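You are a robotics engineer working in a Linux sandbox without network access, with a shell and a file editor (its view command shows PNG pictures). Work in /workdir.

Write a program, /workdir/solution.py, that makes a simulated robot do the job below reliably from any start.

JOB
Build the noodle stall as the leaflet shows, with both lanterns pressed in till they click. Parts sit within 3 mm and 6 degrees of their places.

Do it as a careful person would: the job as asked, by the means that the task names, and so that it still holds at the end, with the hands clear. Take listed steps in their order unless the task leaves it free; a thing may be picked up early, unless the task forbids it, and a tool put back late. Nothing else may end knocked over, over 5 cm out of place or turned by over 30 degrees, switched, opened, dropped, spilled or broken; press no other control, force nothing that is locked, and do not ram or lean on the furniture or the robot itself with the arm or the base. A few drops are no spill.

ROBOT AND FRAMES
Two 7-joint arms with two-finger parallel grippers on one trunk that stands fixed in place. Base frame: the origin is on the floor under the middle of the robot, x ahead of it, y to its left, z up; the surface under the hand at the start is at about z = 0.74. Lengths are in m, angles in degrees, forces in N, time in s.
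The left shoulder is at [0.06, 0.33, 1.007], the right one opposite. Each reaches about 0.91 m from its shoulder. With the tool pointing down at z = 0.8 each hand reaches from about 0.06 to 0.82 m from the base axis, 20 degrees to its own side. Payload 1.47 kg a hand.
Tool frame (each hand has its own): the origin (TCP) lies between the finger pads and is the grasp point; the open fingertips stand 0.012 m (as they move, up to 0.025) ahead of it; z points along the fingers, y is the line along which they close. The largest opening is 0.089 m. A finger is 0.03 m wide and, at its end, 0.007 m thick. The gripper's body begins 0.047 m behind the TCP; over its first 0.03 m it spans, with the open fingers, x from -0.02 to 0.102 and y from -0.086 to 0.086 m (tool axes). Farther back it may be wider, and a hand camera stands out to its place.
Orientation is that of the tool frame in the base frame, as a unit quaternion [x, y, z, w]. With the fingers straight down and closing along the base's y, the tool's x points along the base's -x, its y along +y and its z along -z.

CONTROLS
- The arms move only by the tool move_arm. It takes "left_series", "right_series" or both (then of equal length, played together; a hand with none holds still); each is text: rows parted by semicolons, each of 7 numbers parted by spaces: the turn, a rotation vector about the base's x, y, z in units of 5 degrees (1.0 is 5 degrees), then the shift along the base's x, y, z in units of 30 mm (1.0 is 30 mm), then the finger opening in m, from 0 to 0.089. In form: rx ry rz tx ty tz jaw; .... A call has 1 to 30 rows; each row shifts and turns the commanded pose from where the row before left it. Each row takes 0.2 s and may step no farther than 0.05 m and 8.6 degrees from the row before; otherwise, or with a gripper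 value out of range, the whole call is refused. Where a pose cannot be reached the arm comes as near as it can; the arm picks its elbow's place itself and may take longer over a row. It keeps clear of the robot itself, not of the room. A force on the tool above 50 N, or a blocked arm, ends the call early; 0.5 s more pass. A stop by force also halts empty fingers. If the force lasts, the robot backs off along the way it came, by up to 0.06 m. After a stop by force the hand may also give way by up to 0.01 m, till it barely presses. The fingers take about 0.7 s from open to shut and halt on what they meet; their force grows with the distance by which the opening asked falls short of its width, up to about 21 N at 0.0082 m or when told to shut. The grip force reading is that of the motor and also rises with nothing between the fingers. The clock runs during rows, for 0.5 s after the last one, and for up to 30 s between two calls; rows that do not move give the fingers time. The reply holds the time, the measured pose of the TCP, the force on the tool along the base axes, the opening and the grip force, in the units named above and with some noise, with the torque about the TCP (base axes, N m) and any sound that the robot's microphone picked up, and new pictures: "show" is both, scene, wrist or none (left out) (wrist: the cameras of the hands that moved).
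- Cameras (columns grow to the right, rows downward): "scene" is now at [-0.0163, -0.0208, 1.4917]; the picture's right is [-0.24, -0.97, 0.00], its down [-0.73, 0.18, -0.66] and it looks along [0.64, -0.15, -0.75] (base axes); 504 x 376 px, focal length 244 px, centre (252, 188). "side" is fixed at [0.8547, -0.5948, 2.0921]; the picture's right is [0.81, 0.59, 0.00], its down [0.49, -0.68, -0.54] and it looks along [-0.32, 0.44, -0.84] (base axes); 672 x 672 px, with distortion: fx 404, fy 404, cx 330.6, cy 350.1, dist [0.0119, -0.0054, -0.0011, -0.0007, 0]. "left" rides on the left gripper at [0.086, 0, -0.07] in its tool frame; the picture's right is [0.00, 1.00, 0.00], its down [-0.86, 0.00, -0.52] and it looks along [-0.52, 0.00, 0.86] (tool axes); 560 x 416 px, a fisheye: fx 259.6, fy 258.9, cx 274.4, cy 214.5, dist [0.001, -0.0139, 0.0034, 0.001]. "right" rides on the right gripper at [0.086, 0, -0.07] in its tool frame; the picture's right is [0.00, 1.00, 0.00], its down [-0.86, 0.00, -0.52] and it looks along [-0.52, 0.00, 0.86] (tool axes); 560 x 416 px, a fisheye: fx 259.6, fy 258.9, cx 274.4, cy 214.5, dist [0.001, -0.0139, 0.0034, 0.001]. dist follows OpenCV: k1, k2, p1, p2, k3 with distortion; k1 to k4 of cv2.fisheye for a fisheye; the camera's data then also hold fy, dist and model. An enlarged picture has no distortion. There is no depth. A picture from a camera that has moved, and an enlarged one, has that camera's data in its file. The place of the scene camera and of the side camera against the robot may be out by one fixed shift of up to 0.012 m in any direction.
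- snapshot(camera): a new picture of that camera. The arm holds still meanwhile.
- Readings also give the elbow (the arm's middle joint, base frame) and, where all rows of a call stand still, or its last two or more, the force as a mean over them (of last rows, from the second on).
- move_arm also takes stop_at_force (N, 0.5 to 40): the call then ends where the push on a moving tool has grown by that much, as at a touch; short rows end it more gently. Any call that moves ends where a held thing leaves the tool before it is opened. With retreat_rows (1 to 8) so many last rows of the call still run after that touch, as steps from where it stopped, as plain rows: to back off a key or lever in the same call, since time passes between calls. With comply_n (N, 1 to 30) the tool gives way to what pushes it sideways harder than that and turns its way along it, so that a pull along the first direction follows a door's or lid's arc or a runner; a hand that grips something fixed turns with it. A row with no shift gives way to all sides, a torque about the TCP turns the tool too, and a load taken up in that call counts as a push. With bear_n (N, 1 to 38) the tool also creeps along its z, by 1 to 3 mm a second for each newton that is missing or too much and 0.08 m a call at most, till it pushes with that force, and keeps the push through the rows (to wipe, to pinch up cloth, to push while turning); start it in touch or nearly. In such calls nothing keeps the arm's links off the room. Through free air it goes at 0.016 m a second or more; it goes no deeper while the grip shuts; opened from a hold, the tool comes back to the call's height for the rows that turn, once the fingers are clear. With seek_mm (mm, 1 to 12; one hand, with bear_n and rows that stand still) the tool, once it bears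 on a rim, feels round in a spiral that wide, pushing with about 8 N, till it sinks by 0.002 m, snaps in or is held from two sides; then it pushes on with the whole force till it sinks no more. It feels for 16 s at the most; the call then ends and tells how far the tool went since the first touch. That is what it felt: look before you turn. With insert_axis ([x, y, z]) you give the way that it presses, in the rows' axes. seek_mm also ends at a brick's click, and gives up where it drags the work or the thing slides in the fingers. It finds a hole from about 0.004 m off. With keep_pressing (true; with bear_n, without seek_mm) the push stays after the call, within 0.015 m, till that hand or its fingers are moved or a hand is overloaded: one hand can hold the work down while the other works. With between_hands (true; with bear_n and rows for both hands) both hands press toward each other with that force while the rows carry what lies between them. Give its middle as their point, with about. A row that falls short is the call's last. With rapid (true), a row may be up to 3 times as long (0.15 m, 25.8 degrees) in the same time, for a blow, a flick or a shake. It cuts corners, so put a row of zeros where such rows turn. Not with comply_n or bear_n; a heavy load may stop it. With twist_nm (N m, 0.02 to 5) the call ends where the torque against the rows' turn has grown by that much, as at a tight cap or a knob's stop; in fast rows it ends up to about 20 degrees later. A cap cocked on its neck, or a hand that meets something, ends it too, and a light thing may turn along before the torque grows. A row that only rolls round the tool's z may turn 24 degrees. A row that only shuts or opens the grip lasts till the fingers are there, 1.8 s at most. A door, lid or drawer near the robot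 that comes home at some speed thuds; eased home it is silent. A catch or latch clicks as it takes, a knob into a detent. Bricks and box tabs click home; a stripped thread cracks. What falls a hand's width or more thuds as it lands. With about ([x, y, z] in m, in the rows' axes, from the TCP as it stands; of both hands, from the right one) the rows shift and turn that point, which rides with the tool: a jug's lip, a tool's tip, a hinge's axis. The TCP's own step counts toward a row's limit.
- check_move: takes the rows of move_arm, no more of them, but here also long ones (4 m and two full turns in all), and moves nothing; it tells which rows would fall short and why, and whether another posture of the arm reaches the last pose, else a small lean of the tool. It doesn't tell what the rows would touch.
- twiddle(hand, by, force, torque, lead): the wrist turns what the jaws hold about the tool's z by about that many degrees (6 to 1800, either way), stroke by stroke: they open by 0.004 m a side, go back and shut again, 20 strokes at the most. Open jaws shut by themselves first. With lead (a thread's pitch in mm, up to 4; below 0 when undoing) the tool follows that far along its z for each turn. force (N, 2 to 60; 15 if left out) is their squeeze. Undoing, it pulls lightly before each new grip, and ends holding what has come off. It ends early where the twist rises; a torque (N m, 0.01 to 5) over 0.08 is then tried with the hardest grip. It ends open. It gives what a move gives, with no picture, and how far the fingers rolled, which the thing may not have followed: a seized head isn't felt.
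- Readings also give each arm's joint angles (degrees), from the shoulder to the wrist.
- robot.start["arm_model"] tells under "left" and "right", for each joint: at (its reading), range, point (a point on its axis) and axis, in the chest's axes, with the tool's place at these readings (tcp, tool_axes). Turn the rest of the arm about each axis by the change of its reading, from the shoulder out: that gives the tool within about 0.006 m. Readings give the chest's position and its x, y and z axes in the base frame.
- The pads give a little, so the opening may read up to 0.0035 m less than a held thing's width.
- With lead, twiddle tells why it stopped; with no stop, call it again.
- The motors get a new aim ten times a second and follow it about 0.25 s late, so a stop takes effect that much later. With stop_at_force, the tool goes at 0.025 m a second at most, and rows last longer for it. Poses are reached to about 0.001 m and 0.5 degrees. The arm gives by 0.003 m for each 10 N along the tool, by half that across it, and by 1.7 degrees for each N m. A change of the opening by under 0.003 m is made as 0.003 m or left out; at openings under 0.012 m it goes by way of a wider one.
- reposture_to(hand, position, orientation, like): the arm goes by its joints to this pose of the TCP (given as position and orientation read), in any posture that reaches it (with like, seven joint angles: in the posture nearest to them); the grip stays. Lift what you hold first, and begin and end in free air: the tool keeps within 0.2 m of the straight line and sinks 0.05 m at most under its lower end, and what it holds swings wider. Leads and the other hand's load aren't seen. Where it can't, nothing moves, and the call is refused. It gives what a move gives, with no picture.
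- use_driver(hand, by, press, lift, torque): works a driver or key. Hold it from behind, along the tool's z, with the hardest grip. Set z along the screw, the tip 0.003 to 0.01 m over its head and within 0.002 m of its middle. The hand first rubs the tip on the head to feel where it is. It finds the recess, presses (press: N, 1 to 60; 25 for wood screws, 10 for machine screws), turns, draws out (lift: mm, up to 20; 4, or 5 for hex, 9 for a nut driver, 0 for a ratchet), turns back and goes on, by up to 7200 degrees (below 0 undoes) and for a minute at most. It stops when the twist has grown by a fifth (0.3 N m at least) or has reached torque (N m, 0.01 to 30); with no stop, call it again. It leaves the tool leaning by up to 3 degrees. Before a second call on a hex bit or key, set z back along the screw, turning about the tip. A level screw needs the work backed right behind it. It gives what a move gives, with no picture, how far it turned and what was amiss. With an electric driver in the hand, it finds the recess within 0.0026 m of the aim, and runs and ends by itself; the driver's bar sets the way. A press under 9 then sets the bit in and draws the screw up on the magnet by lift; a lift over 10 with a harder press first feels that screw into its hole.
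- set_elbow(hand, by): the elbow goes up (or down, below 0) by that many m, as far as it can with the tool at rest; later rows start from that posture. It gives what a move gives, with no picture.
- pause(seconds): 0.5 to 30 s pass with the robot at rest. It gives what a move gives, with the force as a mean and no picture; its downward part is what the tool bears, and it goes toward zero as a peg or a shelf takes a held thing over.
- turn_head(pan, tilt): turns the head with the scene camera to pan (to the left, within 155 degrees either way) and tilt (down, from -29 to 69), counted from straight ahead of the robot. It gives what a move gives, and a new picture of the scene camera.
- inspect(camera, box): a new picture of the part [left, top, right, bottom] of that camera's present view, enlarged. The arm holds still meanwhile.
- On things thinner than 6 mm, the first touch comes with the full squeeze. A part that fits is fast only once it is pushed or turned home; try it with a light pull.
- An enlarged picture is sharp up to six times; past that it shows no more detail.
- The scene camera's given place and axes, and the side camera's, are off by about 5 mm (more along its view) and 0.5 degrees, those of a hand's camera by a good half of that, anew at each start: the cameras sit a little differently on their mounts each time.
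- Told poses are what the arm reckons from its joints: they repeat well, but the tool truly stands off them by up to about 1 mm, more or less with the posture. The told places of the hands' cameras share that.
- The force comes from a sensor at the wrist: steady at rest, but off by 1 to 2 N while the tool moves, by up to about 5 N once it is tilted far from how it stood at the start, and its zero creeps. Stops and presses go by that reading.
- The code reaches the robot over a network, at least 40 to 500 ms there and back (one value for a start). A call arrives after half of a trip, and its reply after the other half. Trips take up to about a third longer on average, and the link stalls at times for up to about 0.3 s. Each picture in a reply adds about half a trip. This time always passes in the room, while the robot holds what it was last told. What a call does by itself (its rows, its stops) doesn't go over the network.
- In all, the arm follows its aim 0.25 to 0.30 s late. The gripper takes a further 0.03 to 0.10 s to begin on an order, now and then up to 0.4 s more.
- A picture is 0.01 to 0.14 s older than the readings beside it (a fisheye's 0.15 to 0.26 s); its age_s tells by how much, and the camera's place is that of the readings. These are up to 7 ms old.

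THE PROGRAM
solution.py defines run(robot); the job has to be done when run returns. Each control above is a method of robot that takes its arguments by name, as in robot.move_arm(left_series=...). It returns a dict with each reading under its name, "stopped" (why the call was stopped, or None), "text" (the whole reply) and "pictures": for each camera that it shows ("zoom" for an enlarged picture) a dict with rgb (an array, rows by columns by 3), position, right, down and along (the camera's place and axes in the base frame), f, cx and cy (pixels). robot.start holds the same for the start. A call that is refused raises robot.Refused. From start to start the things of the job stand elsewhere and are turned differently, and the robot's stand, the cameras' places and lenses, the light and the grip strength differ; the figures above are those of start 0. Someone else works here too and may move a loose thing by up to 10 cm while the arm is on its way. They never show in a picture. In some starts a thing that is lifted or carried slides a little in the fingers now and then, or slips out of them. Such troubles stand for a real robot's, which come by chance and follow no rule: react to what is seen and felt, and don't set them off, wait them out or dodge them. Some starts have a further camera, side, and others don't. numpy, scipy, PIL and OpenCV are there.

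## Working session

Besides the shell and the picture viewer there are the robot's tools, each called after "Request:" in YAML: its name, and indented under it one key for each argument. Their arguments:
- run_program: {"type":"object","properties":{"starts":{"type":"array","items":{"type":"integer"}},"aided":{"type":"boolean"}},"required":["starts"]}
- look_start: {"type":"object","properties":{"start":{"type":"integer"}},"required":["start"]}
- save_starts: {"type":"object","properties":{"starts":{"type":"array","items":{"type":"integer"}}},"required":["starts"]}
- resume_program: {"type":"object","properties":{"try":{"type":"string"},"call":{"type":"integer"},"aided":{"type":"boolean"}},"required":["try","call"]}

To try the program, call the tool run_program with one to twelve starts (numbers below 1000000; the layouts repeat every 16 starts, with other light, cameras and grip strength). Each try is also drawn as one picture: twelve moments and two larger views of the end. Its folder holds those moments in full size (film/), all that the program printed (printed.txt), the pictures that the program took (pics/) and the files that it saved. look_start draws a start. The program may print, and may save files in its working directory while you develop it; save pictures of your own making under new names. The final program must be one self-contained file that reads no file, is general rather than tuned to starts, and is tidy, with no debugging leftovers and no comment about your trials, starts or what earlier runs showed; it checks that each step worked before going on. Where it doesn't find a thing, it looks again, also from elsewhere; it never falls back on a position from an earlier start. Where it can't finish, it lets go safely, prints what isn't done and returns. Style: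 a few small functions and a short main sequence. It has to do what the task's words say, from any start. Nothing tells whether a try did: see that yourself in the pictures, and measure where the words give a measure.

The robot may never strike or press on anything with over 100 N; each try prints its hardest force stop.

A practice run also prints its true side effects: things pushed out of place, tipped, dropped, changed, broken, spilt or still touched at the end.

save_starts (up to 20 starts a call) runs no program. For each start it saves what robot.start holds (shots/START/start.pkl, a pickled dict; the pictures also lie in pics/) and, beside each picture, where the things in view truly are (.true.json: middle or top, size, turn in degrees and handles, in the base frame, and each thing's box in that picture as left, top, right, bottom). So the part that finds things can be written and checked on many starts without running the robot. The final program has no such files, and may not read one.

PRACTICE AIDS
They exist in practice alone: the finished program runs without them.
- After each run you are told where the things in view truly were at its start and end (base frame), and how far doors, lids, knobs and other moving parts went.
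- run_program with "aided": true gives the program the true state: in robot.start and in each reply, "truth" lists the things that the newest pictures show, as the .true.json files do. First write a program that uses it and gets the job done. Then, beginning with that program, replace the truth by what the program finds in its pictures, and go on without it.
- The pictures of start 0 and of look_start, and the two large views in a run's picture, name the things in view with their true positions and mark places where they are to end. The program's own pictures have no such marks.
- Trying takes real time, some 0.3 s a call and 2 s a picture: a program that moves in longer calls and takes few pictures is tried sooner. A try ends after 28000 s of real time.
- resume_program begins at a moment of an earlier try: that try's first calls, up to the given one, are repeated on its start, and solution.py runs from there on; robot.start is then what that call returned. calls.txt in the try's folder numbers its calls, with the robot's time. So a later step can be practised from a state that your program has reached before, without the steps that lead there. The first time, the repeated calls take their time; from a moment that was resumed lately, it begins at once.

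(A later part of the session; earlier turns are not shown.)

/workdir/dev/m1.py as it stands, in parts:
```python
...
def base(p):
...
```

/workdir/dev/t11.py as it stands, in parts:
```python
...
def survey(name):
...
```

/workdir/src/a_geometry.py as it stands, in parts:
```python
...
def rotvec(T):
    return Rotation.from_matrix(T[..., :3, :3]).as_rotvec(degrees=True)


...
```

```bash
cd /workdir/dev; cat build.py debug.py goon.py lg.py t11.py; ls
```

```text
import sys,glob
s=''.join(open(f).read() for f in sorted(glob.glob('/workdir/src/*.py')))
open('/workdir/dev/prog.py','w').write(s)
for extra in sys.argv[1:]: s+='\n\n'+open(f'/workdir/dev/{extra}.py').read()
open('/workdir/solution.py','w').write(s)
compile(s,'solution.py','exec'); print(len(s.splitlines()),'lines')

import runpy; runpy.run_path('/workdir/solution.py')
# ======================================================= DEVELOPMENT ONLY
import pickle, time, traceback, base64
np.set_printoptions(precision=2, suppress=True, linewidth=200)
_LOG = dict(views=[], fits=[], finds=[], states=[]); _S = dict(clock=0, t0=time.time(), bench=None, depth=0, zoom=0, calls=0)
_F = []
def _say(*a):
    if not _F: _F.append(open('debug.txt', 'w'))
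    print(f"[{_S['clock']:.0f}|{_S['calls']}]", *a, file=_F[0], flush=True)
def _rel(T):
    B = _S['bench'].base.T
    T = T if B is None else inv(B) @ T
    return f"{T[:3,3].round(1)} tilt {min(angle(T[:3,2],Z),angle(T[:3,2],-Z)):.1f} yaw {np.degrees(np.arctan2(T[1,0],T[0,0])):.1f}"
def _off(part, goal):
    G = part.aligned(goal); return f"foot {(part.T - G)[:3, 3]} rot {rotvec(part.T @ inv(G))}"
def _wrap(owner, name):
    def deco(f):
        old = owner[name] if isinstance(owner, dict) else getattr(owner, name)
        new = lambda *a, **k: f(old, *a, **k)
        owner.__setitem__(name, new) if isinstance(owner, dict) else setattr(owner, name, new)
    return deco
_G = globals()
class _Proxy:
    def __init__(s, r): s.r, s.start, s.Refused = r, r.start, r.Refused
    def __getattr__(s, n):
        def call(**k):
            _S['calls'] += 1
            try: reply = getattr(s.r, n)(**k)
            except s.Refused as e: _S['text'] = f'REFUSED {e}'; _say('  REFUSED', n, str(e)[:150]); raise
            _S['clock'] = reply.get('clock', _S['clock']); _S['text'] = reply['text']; return reply
        return call
def _state(things): return [(t.kind.name, t.T.copy()) for t in things if t.T is not None]
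def _slim(p): return {k: (v.shape if k == 'rgb' else np.asarray(v).tolist()) for k, v in p.items()}
def _fat(p): return dict(p, rgb=np.zeros(p['rgb']))
def _dump(b):
    arms = [{k: (_slim(v) if k == 'lens' else b.parts.index(v) if k == 'load' and v else v) for k, v in vars(a).items() if k not in ('robot', 'reply')} for a in b.arms]
    return pickle.dumps(dict(arms=arms, busy=b.busy and b.busy.side, head=(_slim(b.head.lens), b.head.drift), base=b.base.T, leaflet=b.leaflet.T, parts=[(p.T, p.goal, p.lost) for p in b.parts], calls=_S['calls']))
def _restore(robot, data):
    d = pickle.loads(data); b = Bench.__new__(Bench); b.head, b.arms = Head.__new__(Head), []; vars(b.head).update(robot=robot, lens=_fat(d['head'][0]), drift=d['head'][1])
    b.base, b.leaflet, b.parts = Thing(BASE, d['base']), Thing(LEAFLET, d['leaflet']), [Thing(k) for k, _ in PACKED]
    for p, (T, goal, *lost) in zip(b.parts, d['parts']): p.T, p.goal, p.lost = T, goal, any(lost)
    for a in d['arms']:
        arm = Arm.__new__(Arm); arm.bias = a['force']; arm.span = a['width']; arm.joints = np.array([0, 0, 0, 0, 0, 90, 0]); arm.turn_sign = 1 if a['side'] == 'right' else -1; vars(arm).update(a, robot=robot, lens=_fat(a['lens']), load=None if a['load'] is None else b.parts[a['load']]); b.arms.append(arm)
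    b.busy = next((a for a in b.arms if a.side == d['busy']), None); _S.update(bench=b, calls=d['calls']); return b
def _mark(label, *extra): _LOG['states'].append((_S['calls'], label, _dump(_S['bench']), extra))
@_wrap(Bench, '__init__')
def _(old, s, robot): _S['bench'] = s; old(s, robot)
@_wrap(Arm, 'read')
def _(old, s, reply):
    old(s, reply); s.reply = reply
    extra = [l for l in reply['text'].split('\n') if not l.startswith(('clock', 'left_', 'right_', 'chest', 'head', 'stopped')) and 'joints allow' not in l]
    if reply['stopped'] and 'as was asked' not in reply['stopped'] or extra: _say('    !', (reply['stopped'] or '').split('hand): ')[-1][:110], '|', ' / '.join(extra)[:200])
@_wrap(Arm, 'follow')
def _(old, s, path, **k):
    ok = old(s, path, **k); d = (s.T - path[-1])[:3, 3]
    if ok and not k and norm(d) > 1.8: _say('      off by', d, s.reply[s.side + '_joint angles'])
    if not ok and not k: _say('    follow failed', s.side, 'want', _rel(path[-1]), 'at', _rel(s.T), s.reply[s.side + '_joint angles'], s.force)
    return ok
@_wrap(Arm, 'reaches')
def _(old, s, path):
    r = old(s, path)
    if not r and _S.get('nr') != _S['calls'] - 1: _say('      no reach', _S.get('text', '').replace('\n', ' ')[:150])
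    if not r: _S['nr'] = _S['calls']
    return r
@_wrap(Bench, 'travel')
def _(old, s, arm, *a):
    old(s, arm, *a); j = np.array(arm.reply[arm.side + '_joint angles'])
    if arm.load or abs(j[[0, 2, 4]]).max() > 110 or j[5] < 15: _say('      joints', arm.side, j.round())
@_wrap(Arm, 'lift_elbow')
def _(old, s):
    T = s.T; j = s.reply[s.side + '_joint angles'] if hasattr(s, 'reply') else 0; old(s)
    if norm((s.T - T)[:3, 3]) > 1.5 or T is not s.T and 'reach' in s.text: _say('      elbow moved tool', (s.T - T)[:3, 3], j, s.reply[s.side + '_joint angles'])
@_wrap(Arm, 'lower')
def _(old, s, distance, force, *a):
    z = s.T[2, 3]; r = old(s, distance, force, *a)
    if r or s.load: _say(f'    lower {distance:.1f} F{force}: went {z - s.T[2, 3]:.1f} hit {r} f {s.force}', s.load and _rel(s.load.T) or '')
    return r
@_wrap(Arm, 'seek')
def _(old, s, *a):
    T = s.T; r = old(s, *a); _say('    seek', a, 'went', (s.T - T)[:3, 3], 'f', s.force, s.load and _rel(s.load.T) or ''); return r
@_wrap(Arm, 'press')
def _(old, s, *a):
    T = s.T; r = old(s, *a); _say('    press', a, 'went', (s.T - T)[:3, 3], 'f', s.force, s.load and _rel(s.load.T) or ''); return r
@_wrap(Arm, 'relax')
def _(old, s, *a):
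    T, f = s.T, s.force; r = old(s, *a)
    if s.T is not T: _say('      relax from f', f, 'went', (s.T - T)[:3, 3], rotvec(s.T @ inv(T)))
@_wrap(Arm, 'grip')
def _(old, s, w):
    old(s, w)
    if w == 0: _say('    shut', s.side, f'{s.width:.1f}', _rel(s.T), 'roll', round(s.roll), 'f', s.force)
@_wrap(Arm, 'correct')
def _(old, s, change):
    T = _S['bench'].base.T; old(s, change); d = (change @ T - T)[:3, 3]
    if norm(d) > 1.5: _say('    corrected', s.side, d, rotvec(change))
@_wrap(_G, 'enlarge')
def _(old, robot, camera, *a):
    p = old(robot, camera, *a); p['n'] = _S['zoom']; p['call'] = _S['calls']; _S['zoom'] += 1; return p
@_wrap(View, '__init__')
def _(old, s, picture, *a):
    old(s, picture, *a); s.n = picture.get('n')
    b = _S['bench']; arm = b.busy or b.arms[0]
    _LOG['views'].append(dict(picture={k: v for k, v in picture.items() if k != 'rgb'}, camera=s.T, tool=arm.T, width=[round(arm.width)]))
@_wrap(_G, 'fit')
def _(old, thing, views, others, spread, *a, **k):
    T0 = thing.T.copy(); cams = [v.T.copy() for v in views]; r = old(thing, views, others, spread, *a, **k)
    if not _S['depth']:
        _LOG['fits'].append(dict(kind=thing.kind.name, T0=T0, T=thing.T.copy(), views=[v.n for v in views], cams=cams, others=_state(others), spread=spread, a=a, k=k, r=r))
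        d = carry(thing.T, thing.kind.hub) - carry(T0, thing.kind.hub)
        if r < 0.62 or thing.kind is not BASE and (norm(d) > 0.6 or norm(rotvec(thing.T @ inv(T0))) > 1.2):
            _say(f"  fit#{len(_LOG['fits'])-1}", thing.kind.name, [v.n for v in views], f"{r:.2f}", 'moved', d.round(1), rotvec(thing.T @ inv(T0)).round(1))
    return r
@_wrap(Bench, 'find')
def _(old, s, thing, views, *a):
    others = _state(s.things(thing)); _S['depth'] += 1
    try: r = old(s, thing, views, *a)
    finally: _S['depth'] -= 1
    _LOG['finds'].append(dict(kind=thing.kind.name, T=thing.T, views=[v.n for v in views], others=others))
    _say(f"  find#{len(_LOG['finds'])-1}", thing.kind.name, views[-1].n, r and _rel(thing.T)); return r
@_wrap(_G, 'best_fit')
def _(old, *a):
    _S['depth'] += 1
    try: return old(*a)
    finally: _S['depth'] -= 1
@_wrap(Bench, 'calibrate')
def _(old, s, arm, *a):
    old(s, arm, *a); _say('calibrated', arm.side, arm.correction[:3, 3], rotvec(arm.correction), 'base', s.base.T[:3, 3], rotvec(s.base.T))
@_wrap(_G, 'build_in')
def _(old, b, kind, goal):
    _say('STEP', kind.name, _rel(goal)); _mark('step')
    try: old(b, kind, goal)
    except DeadEnd as e:
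        _say('  DEADEND', e); print('DEADEND', e)
        if b.busy and b.busy.load or not _G.get('_GO_ON'): raise
        _S['skipped'] = _S.get('skipped', 0) + 1
        if _S['skipped'] > 2: raise
    for part in b.parts:
        if part.goal is goal: _say('  DONE', kind.name, _off(Thing(kind, _LOG['fits'][-1]['T']), goal))
@_wrap(_G, 'insert')
def _(old, b, arm, seat, *a):
    _mark('insert', seat); return old(b, arm, seat, *a)
@_wrap(_G, 'back_off')
def _(old, b, *a):
    old(b, *a); _mark('mishap')
@_wrap(_G, 'plan_move')
def _(old, part, *a):
    t = time.time(); m = old(part, *a)
    if m.cost > 9 or not m.final: _say('  plan', part.kind.name, _rel(part.T), f'cost {m.cost:.1f} final {m.final} {time.time() - t:.0f}s')
    return m
@_wrap(Arm, 'untwist')
def _(old, s):
    j = s.joints; old(s); _say('      untwist', s.side, j.round(), s.joints.round())
@_wrap(_G, 'sight')
def _(old, b, arm, seat):
    r = old(b, arm, seat); _say('  sight', _off(arm.load, r), '| seat', (r - seat)[:3, 3] if arm.load.kind.bearer else ''); return r
@_wrap(Trouble, '__init__')
def _(old, s, *a): old(s, *a); _say('  TROUBLE', *a)
@_wrap(_G, 'run')
def _(old, robot):
    try: (_G.get('_resumed') or old)(_Proxy(robot))
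    except (Trouble, DeadEnd) as e: print("ENDED", e)
    except Exception: print(traceback.format_exc()[-900:])
    finally:
        _LOG['end'] = _state(_S['bench'].things()) if _S['bench'].base.T is not None else []
        pickle.dump(_LOG, open('log.pkl', 'wb')); _say('end', f"{time.time()-_S['t0']:.0f}s real")
_GO_ON=True
# lg.py RUN...: the notable lines of the debug logs
import sys,glob,re
for name in sys.argv[1:]:
  for d in sorted(glob.glob(f'/workdir/runs/*{name}*')):
    print('==',d.split('/')[-1]); step=''; n=0; out=[]
    for l in open(d+'/debug.txt'):
        l=l.rstrip()
        if 'STEP' in l: step=l.split('STEP ')[1].split(' [')[0]; n=0; sk=0
        if 'lower' in l and re.search(r'lower [\d.]+ F6',l) and 'tilt' in l: n+=1
        if 'DONE' in l:
            f=[float(x) for x in re.findall(r'-?\d+\.?\d*(?:e-?\d+)?',l.split('foot')[1])]
            if n>2 or max(map(abs,f[:3]))>1.6 or max(map(abs,f[3:]))>2.5: print('  ',l[:110],f'lowers {n}')
        elif any(k in l for k in ('TROUBLE','DEADEND','REFUSED','follow failed','] end ')) and 'lower' not in l and 'hit' not in l or 'heard' in l and 'snap' not in l: print('  ',l[:150],'<'+step+'>')
    print(open(d+'/printed.txt').read()[-500:] if 'Traceback' in open(d+'/printed.txt').read() or 'Error' in open(d+'/printed.txt').read() else '',end='')
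from rep import *
import mock,os
def survey(name):
    r=Run(name); b=mock.make(r.start%16); c=f'/workdir/dev/cache/{r.start%16}.pkl'
    if not os.path.exists(c):
        E=r.things(r.log['end']); b.base.T=[t for t in E if t.kind is BASE][0].T; b.leaflet.T=[t for t in E if t.kind is LEAFLET][0].T
        views=[r.view(n) for n in r.log['finds'][0]['views']]
        for part,(_,rack) in zip(b.parts,PACKED): part.T=rack and b.base.T@pose(rack)
        for p in b.parts:
            if p.T is None: b.find(p,views)
        os.makedirs('cache',exist_ok=True); pickle.dump((b.base.T,b.leaflet.T,[p.T for p in b.parts]),open(c,'wb'))
    b.base.T,b.leaflet.T,Ts=pickle.load(open(c,'rb'))
    for p,T in zip(b.parts,Ts): p.T=T
    return b
if __name__=='__main__':
  for name in sys.argv[1:]:
    b=survey(name); print(name)
    for kind,goal in STEPS:
      goal=b.base.T@goal
      for _ in range(3):
        t0=time.time(); sp=[p for p in b.parts if p.kind is kind and p.goal is None and p.T is not None]
        if not sp: print(kind.name,'missing'); break
        m,p=min(((plan_move(p,goal,b.arms,b.base.T,b.ground(p)),p) for p in sp),key=lambda o:o[0].cost); c,arm,g,here,there,final=m
        if c>6 or not final or time.time()-t0>3: print(f'  {kind.name[:7]} {(inv(b.base.T)@p.T)[:3,3].round()} {c:.1f}',arm and f"{arm.side[0]} tilt {angle(here[:3,2],-Z):.0f}>{angle(there[:3,2],-Z):.0f} roll {arm.posture(here)[1]:.0f}>{arm.posture(there)[1]:.0f} tcp {(inv(p.T)@here)[:3,3].round()} {final} w{g.width} to {(inv(b.base.T)@there)[:3,3].round()}",f'{time.time()-t0:.1f}s')
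        if arm: b.arms.sort(key=lambda o:o is not arm); arm.roll=arm.posture(there)[1]
        if final: p.T=p.goal=goal; break
        p.T=there@inv(here)@p.T
        if kind is STOOL and -0.8<p.T[2,2]<-0.2: p.T=pose(np.r_[p.hub[:2],b.base.T[2,3]+MAT_TOP],np.degrees(np.arctan2(p.T[1,2],p.T[0,2]))*Z)@kind.rests[0]
        else: p.T=raised(p.T,-3)
_r.py
base5.pkl
build.py
cache
debug.py
e1.py
e2.py
e3.py
e4.py
e5.py
e6.py
ed.py
explib.py
fits.py
goon.py
lg.py
m1.py
m2.py
m3.py
m4.py
m5.py
m6.py
m7.py
m8.py
meas.py
mock.py
mont.py
o1.txt
o2.txt
p.py
par.py
prog.py
rep.py
resume.py
show.py
st.py
t1.py
t10.py
t11.py
t12.py
t13.py
t14.py
t15.py
t16.py
t17.py
t2.py
t3.py
t4.py
t5.py
t6.py
t7.py
t8.py
t9.py
x.py
x1.py
x2.py
```

```bash
cd /workdir/dev; cat resume.py rep.py fits.py ed.py mock.py | head -250
```

```text
# usage: resume.py RUN CALL [script]: builds solution.py to go on from the state marked at that call
import sys,glob,pickle,base64,subprocess
d=sorted(glob.glob(f'/workdir/runs/*{sys.argv[1]}'))[-1]; L=pickle.load(open(d+'/log.pkl','rb'))
c,label,data,extra=[s for s in L['states'] if s[0]==int(sys.argv[2])][-1]
body=open(f'/workdir/dev/{sys.argv[3]}.py').read() if len(sys.argv)>3 else '''
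def _go(b, label, extra):
    if label == 'insert':
        part = b.busy.load; goal = min((b.base.T @ g for k, g in STEPS if k is part.kind), key=lambda g: norm(g[:3, 3] - extra[0][:3, 3])); insert(b, b.busy, Thing(part.kind, extra[0]).aligned(goal)); let_go(b, b.busy); part.goal = goal
    build(b)
'''
open('/workdir/dev/_r.py','w').write(body+f"\ndef _resumed(robot):\n    _go(_restore(robot, base64.b64decode({base64.b64encode(data)!r})), {label!r}, pickle.loads(base64.b64decode({base64.b64encode(pickle.dumps(extra))!r})))\n")
subprocess.run(['python3','/workdir/dev/build.py','debug','_r'],check=True); print(d.split('/')[-1],c,label)
import sys,glob,pickle,time,re; sys.path.insert(0,'/workdir/dev')
import prog as P; from prog import *; from show import *
from PIL import Image
np.set_printoptions(precision=2,suppress=True,linewidth=200)
PL=[(465,-152),(365,-52),(415,-2),(315,-52),(415,-152),(265,-202),(365,-152),(415,-102),(415,-102),(365,-102),(265,-202),(365,-202),(365,-152),(415,-152),(315,-102),(415,-52)]
KINDS={k.name:k for k in vars(P).values() if isinstance(k,Kind)}; KINDS['base']=BASE
class R: pass
class Run:
    def __init__(s,name):
        s.dir=sorted(glob.glob(f'/workdir/runs/*{name}'))[-1]; s.log=pickle.load(open(s.dir+'/log.pkl','rb')); s.start=int(s.dir.split('start')[-1])
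        s.files=sorted(glob.glob(s.dir+'/pics/*zoom.png'),key=lambda f:int(re.findall(r'(\d+)_zoom',f)[0])); s.v={v['picture']['n']:v for v in s.log['views']}; s.files=s.files[len(s.files)-len(s.v):]
        s.true=pose((*(np.array(PL[s.start%16])+(210.2,-4.7)),767))
    def view(s,n,corr=None):
        v=s.v[n]; p=dict(v['picture'],rgb=np.array(Image.open(s.files[n]).convert('RGB')))
        w=v['width'][0] if v['width'] else 60
        return View(p,v['camera'] if 'camera' in v else camera_pose(p)@v['correction'],[Thing(gripper(w,w),v['tool'])] if v['tool'] is not None else [])
    def things(s,L): return [Thing(KINDS[n],T) for n,T in L]
    def fit(s,i):
        f=s.log['fits'][i]; views=[s.view(n) for n in f['views']]
        for v,c in zip(views,f['cams']): v.T=c
        return f,Thing(KINDS[f['kind']],f['T0']),views,s.things(f['others'])
# fits.py RUN cols i j k ...: overlays of the last view of these fits (append v for all views, z for a crop on the part)
from rep import *
r=Run(sys.argv[1]); ims=[]
for a in sys.argv[3:]:
    f,t,views,others=r.fit(int(re.sub(r'\D','',a))); t.T=f['T']
    for v in (views if 'v' in a else views[-1:]):
        im=overlay(P,v,[t]+[o for o in others if o.kind is BASE and 'b' in a],others+[t],f"{a} {f['kind']} {f['r']:.2f}",gamma=0.6)
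        ims.append(im)
sheet(ims,int(sys.argv[2]),sc=float(__import__('os').environ.get('SC',1)))
def sub(p,a,b):
    import glob
    p=p if '/' in p else glob.glob('/workdir/src/'+p+'_*.py')[0]
    s=open(p).read(); assert s.count(a)==1,(p,a[:60],s.count(a)); open(p,'w').write(s.replace(a,b))
# kinematic stand-in for the robot, for checking the planners without pictures
import sys,time,pickle; sys.path.insert(0,'/workdir/dev')
import prog as P; from prog import *
np.set_printoptions(precision=1,suppress=True,linewidth=200)
PL=[(465,-152),(365,-52),(415,-2),(315,-52),(415,-152),(265,-202),(365,-152),(415,-102),(415,-102),(365,-102),(265,-202),(365,-202),(365,-152),(415,-152),(315,-102),(415,-52)]
class R: pass
def follow(s,path,**k):
    r=np.unwrap(s.posture(np.array([s.T,*path]))[1],period=360); s.roll=r[-1]+360*round((s.roll-r[0])/360); s.T=s.aim=path[-1]; s.rows=getattr(s,'rows',0)+len(path); s.top=max(p[2,3] for p in path)
    if s.load: s.load.T=s.T@s.hold
    return True
Arm.follow=follow; Arm.lift_elbow=lambda s:None; Arm.look=lambda s,*a:None
def make(i):
    r=R(); r.start=pickle.load(open(f'/workdir/shots/{i}/start.pkl','rb')); b=Bench(r)
    b.base.T=pose((*(np.array(PL[i])+(210,-5)),767)); pass
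    return b
if __name__=='__main__':
  for i in (0,2,5,12):
    b=make(i); t=time.time(); [b.park(a) for a in list(b.arms)]; print(i,[(a.side,a.T[:3,3],round(a.roll)) for a in b.arms])
    for arm in list(b.arms):
        for sl,ro,a in [(30, -125, 0.5), (20, -60, -0.5), (25, 0, 0.5), (48, 60, 0), (30, 125, -0.5)]:
            b.look_at(carry(b.base.T,-20*X),135,240,sl,ro,a,[arm],[b.base]); print('  ',arm.side,arm.T[:3,3]-b.base.T[:3,3],round(angle(arm.T[:3,2],-Z)),round(arm.roll),round(arm.top-767),arm.rows,round(time.time()-t,1))
    for x,y in [(-150, -170), (-150, -420), (80, -420), (80, -170), (40, 100), (20, 320), (-150, 320), (-150, 70)]:
        b.look_at(carry(b.base.T,(x,y,20)),200,300); arm=b.busy;  print('  s',arm.side,arm.T[:3,3]-b.base.T[:3,3],round(angle(arm.T[:3,2],-Z)),round(arm.roll),end=';')
    print()
```

```bash
cd /workdir/dev; python3 build.py debug goon; ls ../runs | tail -30; ls cache; time python3 t11.py 023_start16 023_start19 2>&1 | cut -c1-170 | head -60
```

```text
1610 lines
005_start5
006_start15
007_start5
008_start5
009_start0
009_start12
009_start2
009_start5
010_start12
010_start2
011_start3
012_start0
012_start12
012_start3
012_start7
013_start15
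014_start15
015_start15
016_start15
016_start5
017_start15
018_start15
019_start15
020_start15
021_start15
022_start15
023_start16
023_start17
023_start18
023_start19
0.pkl
12.pkl
3.pkl
7.pkl
023_start16
  stool [-123. -430.  -24.] 0.3 r tilt 1>0 roll -29>18 tcp [ 0.  0. 54.] True w24 to [-87.   0.  42.] 35.8s
  stool [  -3. -247.  -16.] 2.8 r tilt 10>10 roll -133>-114 tcp [-7.  7. 52.] True w24 to [-96.  51.  40.] 35.1s
  stool [ 102. -187.  -26.] inf None 39.5s
  post [  55. -225.  -18.] 4.1 r tilt 20>20 roll 98>97 tcp [  3.   5. 115.] True w12 to [ 48.  86. 103.] 6.7s
  lantern [-123. -259.  -13.] 6.1 r tilt 22>60 roll -135>-42 tcp [-18.   2.  72.] True w24 to [-103.   95.   60.] 17.5s
  lantern [ 108. -452.  -22.] 16.8 r tilt 19>12 roll 154>125 tcp [-20.   8.  62.] False w24 to [ -28. -389.   20.] 5.3s
  lantern [  26. -367.  -14.] 6.8 r tilt 22>60 roll -75>-25 tcp [-14.   6.  78.] True w24 to [-101.  -82.   66.] 0.5s
  roof [ 22. 310. -18.] 7.6 l tilt 0>0 roll -21>70 tcp [ 0.  0. 59.] False w14 to [ -0. 270.  44.] 1.5s
023_start19
  stool [ 107. -270.  -25.] 1.6 r tilt 10>10 roll 24>28 tcp [ 3. -2. 56.] True w24 to [-84.   0.  44.] 3.3s
  stool [-108. -421.  -22.] 10.9 r tilt 17>60 roll 47>157 tcp [-15.  -2.  45.] True w24 to [-101.  -42.   33.] 0.9s
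  post [  55. -225.  -18.] 1.7 r tilt 0>0 roll -54>-55 tcp [  4.   6. 113.] True w12 to [ 48.  87. 101.] 3.9s
  lantern [-147. -371.  -13.] 8.2 r tilt 32>50 roll -22>135 tcp [-18.   2.  68.] True w24 to [-105.   91.   56.] 5.3s
  lantern [  -9. -356.  -13.] 11.2 r tilt 2>2 roll -142>-105 tcp [-15.   2.  64.] False w24 to [-120. -390.   13.] 5.4s
  lantern [-112. -330.  -14.] 7.0 r tilt 32>50 roll -146>-39 tcp [-16.   2.  75.] True w24 to [-101.  -78.   63.] 0.5s
real	2m57.703s
user	3m14.168s
sys	0m2.052s
```

```bash
cd /workdir/dev; cat > t20.py <<'E'
from t11 import *
b=survey('023_start16')
B=inv(b.base.T)
print('leaflet',(B@b.leaflet.T)[:3,3],rotvec(B@b.leaflet.T))
for p in b.parts:
    if p.T is not None: print(p.kind.name,(B@p.T)[:3,3].round(),(B@p.T)[:3,2].round(2))
E
python3 t20.py | head -12; grep -n "stool\|STEP" ../runs/023_start16/debug.txt | head -40 | cut -c1-150; ls ../runs/023_start16/ ../runs/023_start16/film
```

```text
leaflet [144.7 -75.1 -29.7] [0.1 2.8 8.1]
roof [ 22. 310. -18.] [0. 0. 1.]
counter block [-134.   27.  -18.] [0. 0. 1.]
gable beam [ -79. -207.  -17.] [-0.  0.  1.]
gable beam [-226. -206.  -17.] [0. 0. 1.]
lantern [ 108. -452.  -22.] [-1.   0.2  0.1]
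lantern [-123. -259.  -13.] [ 0.1 -1.   0.1]
stool [  -3. -247.  -16.] [0. 0. 1.]
stool [-123. -430.  -24.] [0. 0. 1.]
stool [ 102. -187.  -26.] [0. 0. 1.]
pot [-258.   22.  -26.] [ 0. -0.  1.]
counter plank [-210.    5.   -8.] [0. 0. 1.]
14:[158|79]   find#6 stool 19 [-122.7 -429.7  -26.8] tilt 0.4 yaw 24.6
15:[158|79]   find#7 stool 19 [  -3.3 -246.1  -18.5] tilt 2.2 yaw -16.1
16:[158|79]   find#8 stool 19 [ 103.8 -184.3  -28.6] tilt 1.0 yaw 18.6
18:[158|79] STEP counter block [-48.   0. -12.] tilt 0.0 yaw 0.0
28:[221|111] STEP stool [-87.   0. -12.] tilt 0.0 yaw 0.0
30:[231|114]   fit#20 stool [33] 0.82 moved [ 0.1 -0.8 -0. ] [ 0.4 -0.1  0.2]
33:[247|126]   fit#24 stool [34, 35, 36, 37] 0.74 moved [-0.5 -0.9 -0.4] [ 0.6 -0.1 -0.2]
36:[250|132]   fit#29 stool [38, 39, 40, 41] 0.71 moved [-0.6  0.5 -0.7] [-0.2  0.8 -0.7]
37:[250|132]   fit#30 stool [38, 39, 40, 41] 0.72 moved [ 0.6 -0.   0.6] [ 0.2 -0.6  0.1]
40:[257|138]   fit#34 stool [42, 43, 44, 45] 0.76 moved [-0.7 -0.3 -0.8] [-0.1  1.4  0.5]
42:[264|146]   fit#39 stool [46, 47, 48, 49] 0.85 moved [0.3 0.1 0.7] [ 0.3 -0.5 -0.1]
43:[264|146]   DONE stool foot [-0.6  -0.11  0.55] rot [0.05 0.92 0.03]
44:[264|146] STEP stool [-87.  46. -12.] tilt 0.0 yaw 0.0
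45:[264|146]   plan stool [ 103.8 -184.3  -28.6] tilt 1.0 yaw 18.6 cost 9.2 final True 1s
46:[273|149]   fit#40 stool [50] 0.80 moved [-0.3 -1.8  1.1] [ 2.  -0.9 -1.6]
50:[292|163]   fit#44 stool [51, 52, 53, 54] 0.85 moved [ 0.1 -1.7  0.2] [ 1.7 -0.9 -0.5]
53:[302|171]   fit#49 stool [55, 56, 57, 58] 0.83 moved [-0.3  0.6  0.2] [-0.2  0.7  0.5]
55:[308|179]   DONE stool foot [-0.42 -0.12  0.93] rot [-0.07 -0.11  0.12]
56:[308|179] STEP stool [-87. -46. -12.] tilt 0.0 yaw 0.0
58:[314|182]   fit#55 stool [63] 0.76 moved [-1.1 -3.8  1.8] [ 0.2 -0.3  0.3]
60:[321|185]   TROUBLE the fingers met something on the way to the stool
61:[324|187]   plan stool [ 102.9 -188.   -26.8] tilt 0.9 yaw 18.9 cost 9.4 final True 1s
62:[327|190]   fit#56 stool [64] 0.80 moved [0.  0.5 0.7] [ 0.3  0.  -0.6]
64:[335|195]   TROUBLE the fingers met something on the way to the stool
65:[338|197]   plan stool [ 102.9 -187.3  -26.1] tilt 0.7 yaw 18.3 cost 9.5 final True 1s
66:[341|200]   fit#57 stool [65] 0.77 moved [ 0.1 -0.1  0.7] [ 0.2 -0.  -0.7]
68:[347|203]   TROUBLE the fingers met something on the way to the stool
69:[350|205]   plan stool [ 102.9 -187.3  -25.4] tilt 0.6 yaw 17.6 cost 9.5 final True 1s
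71:[358|210]   TROUBLE the fingers met something on the way to the stool
72:[361|212]   plan stool [ 103.1 -187.1  -25. ] tilt 0.4 yaw 17.2 cost 9.6 final True 1s
74:[368|217]   TROUBLE the fingers met something on the way to the stool
75:[372|219]   plan stool [ 103.2 -187.3  -25.4] tilt 0.6 yaw 16.6 cost 9.6 final True 1s
77:[379|224]   TROUBLE the fingers met something on the way to the stool
78:[382|226]   plan stool [ 103.2 -187.3  -25.4] tilt 0.6 yaw 16.2 cost 9.7 final True 1s
80:[391|232]   TROUBLE the fingers met something on the way to the stool
81:[394|234]   plan stool [ 102.8 -187.4  -25.5] tilt 0.7 yaw 15.2 cost 9.7 final True 0s
82:[397|237]   fit#62 stool [70] 0.79 moved [0.2 0.  0. ] [-0.   0.1  1.8]
84:[403|241]   TROUBLE the fingers met something on the way to the stool
85:[406|243]   TROUBLE the stool could not be put in
86:[406|243] STEP menu wall [ 48.   0. -12.] tilt 0.0 yaw 0.0
../runs/023_start16/:
calls.txt
debug.txt
film
film.png
log.pkl
pics
printed.txt
solution.py

../runs/023_start16/film:
00_0s.png
01_55s.png
02_132s.png
03_246s.png
04_383s.png
05_588s.png
06_895s.png
07_1100s.png
08_1376s.png
09_1714s.png
10_2228s.png
11_2638s.png
```

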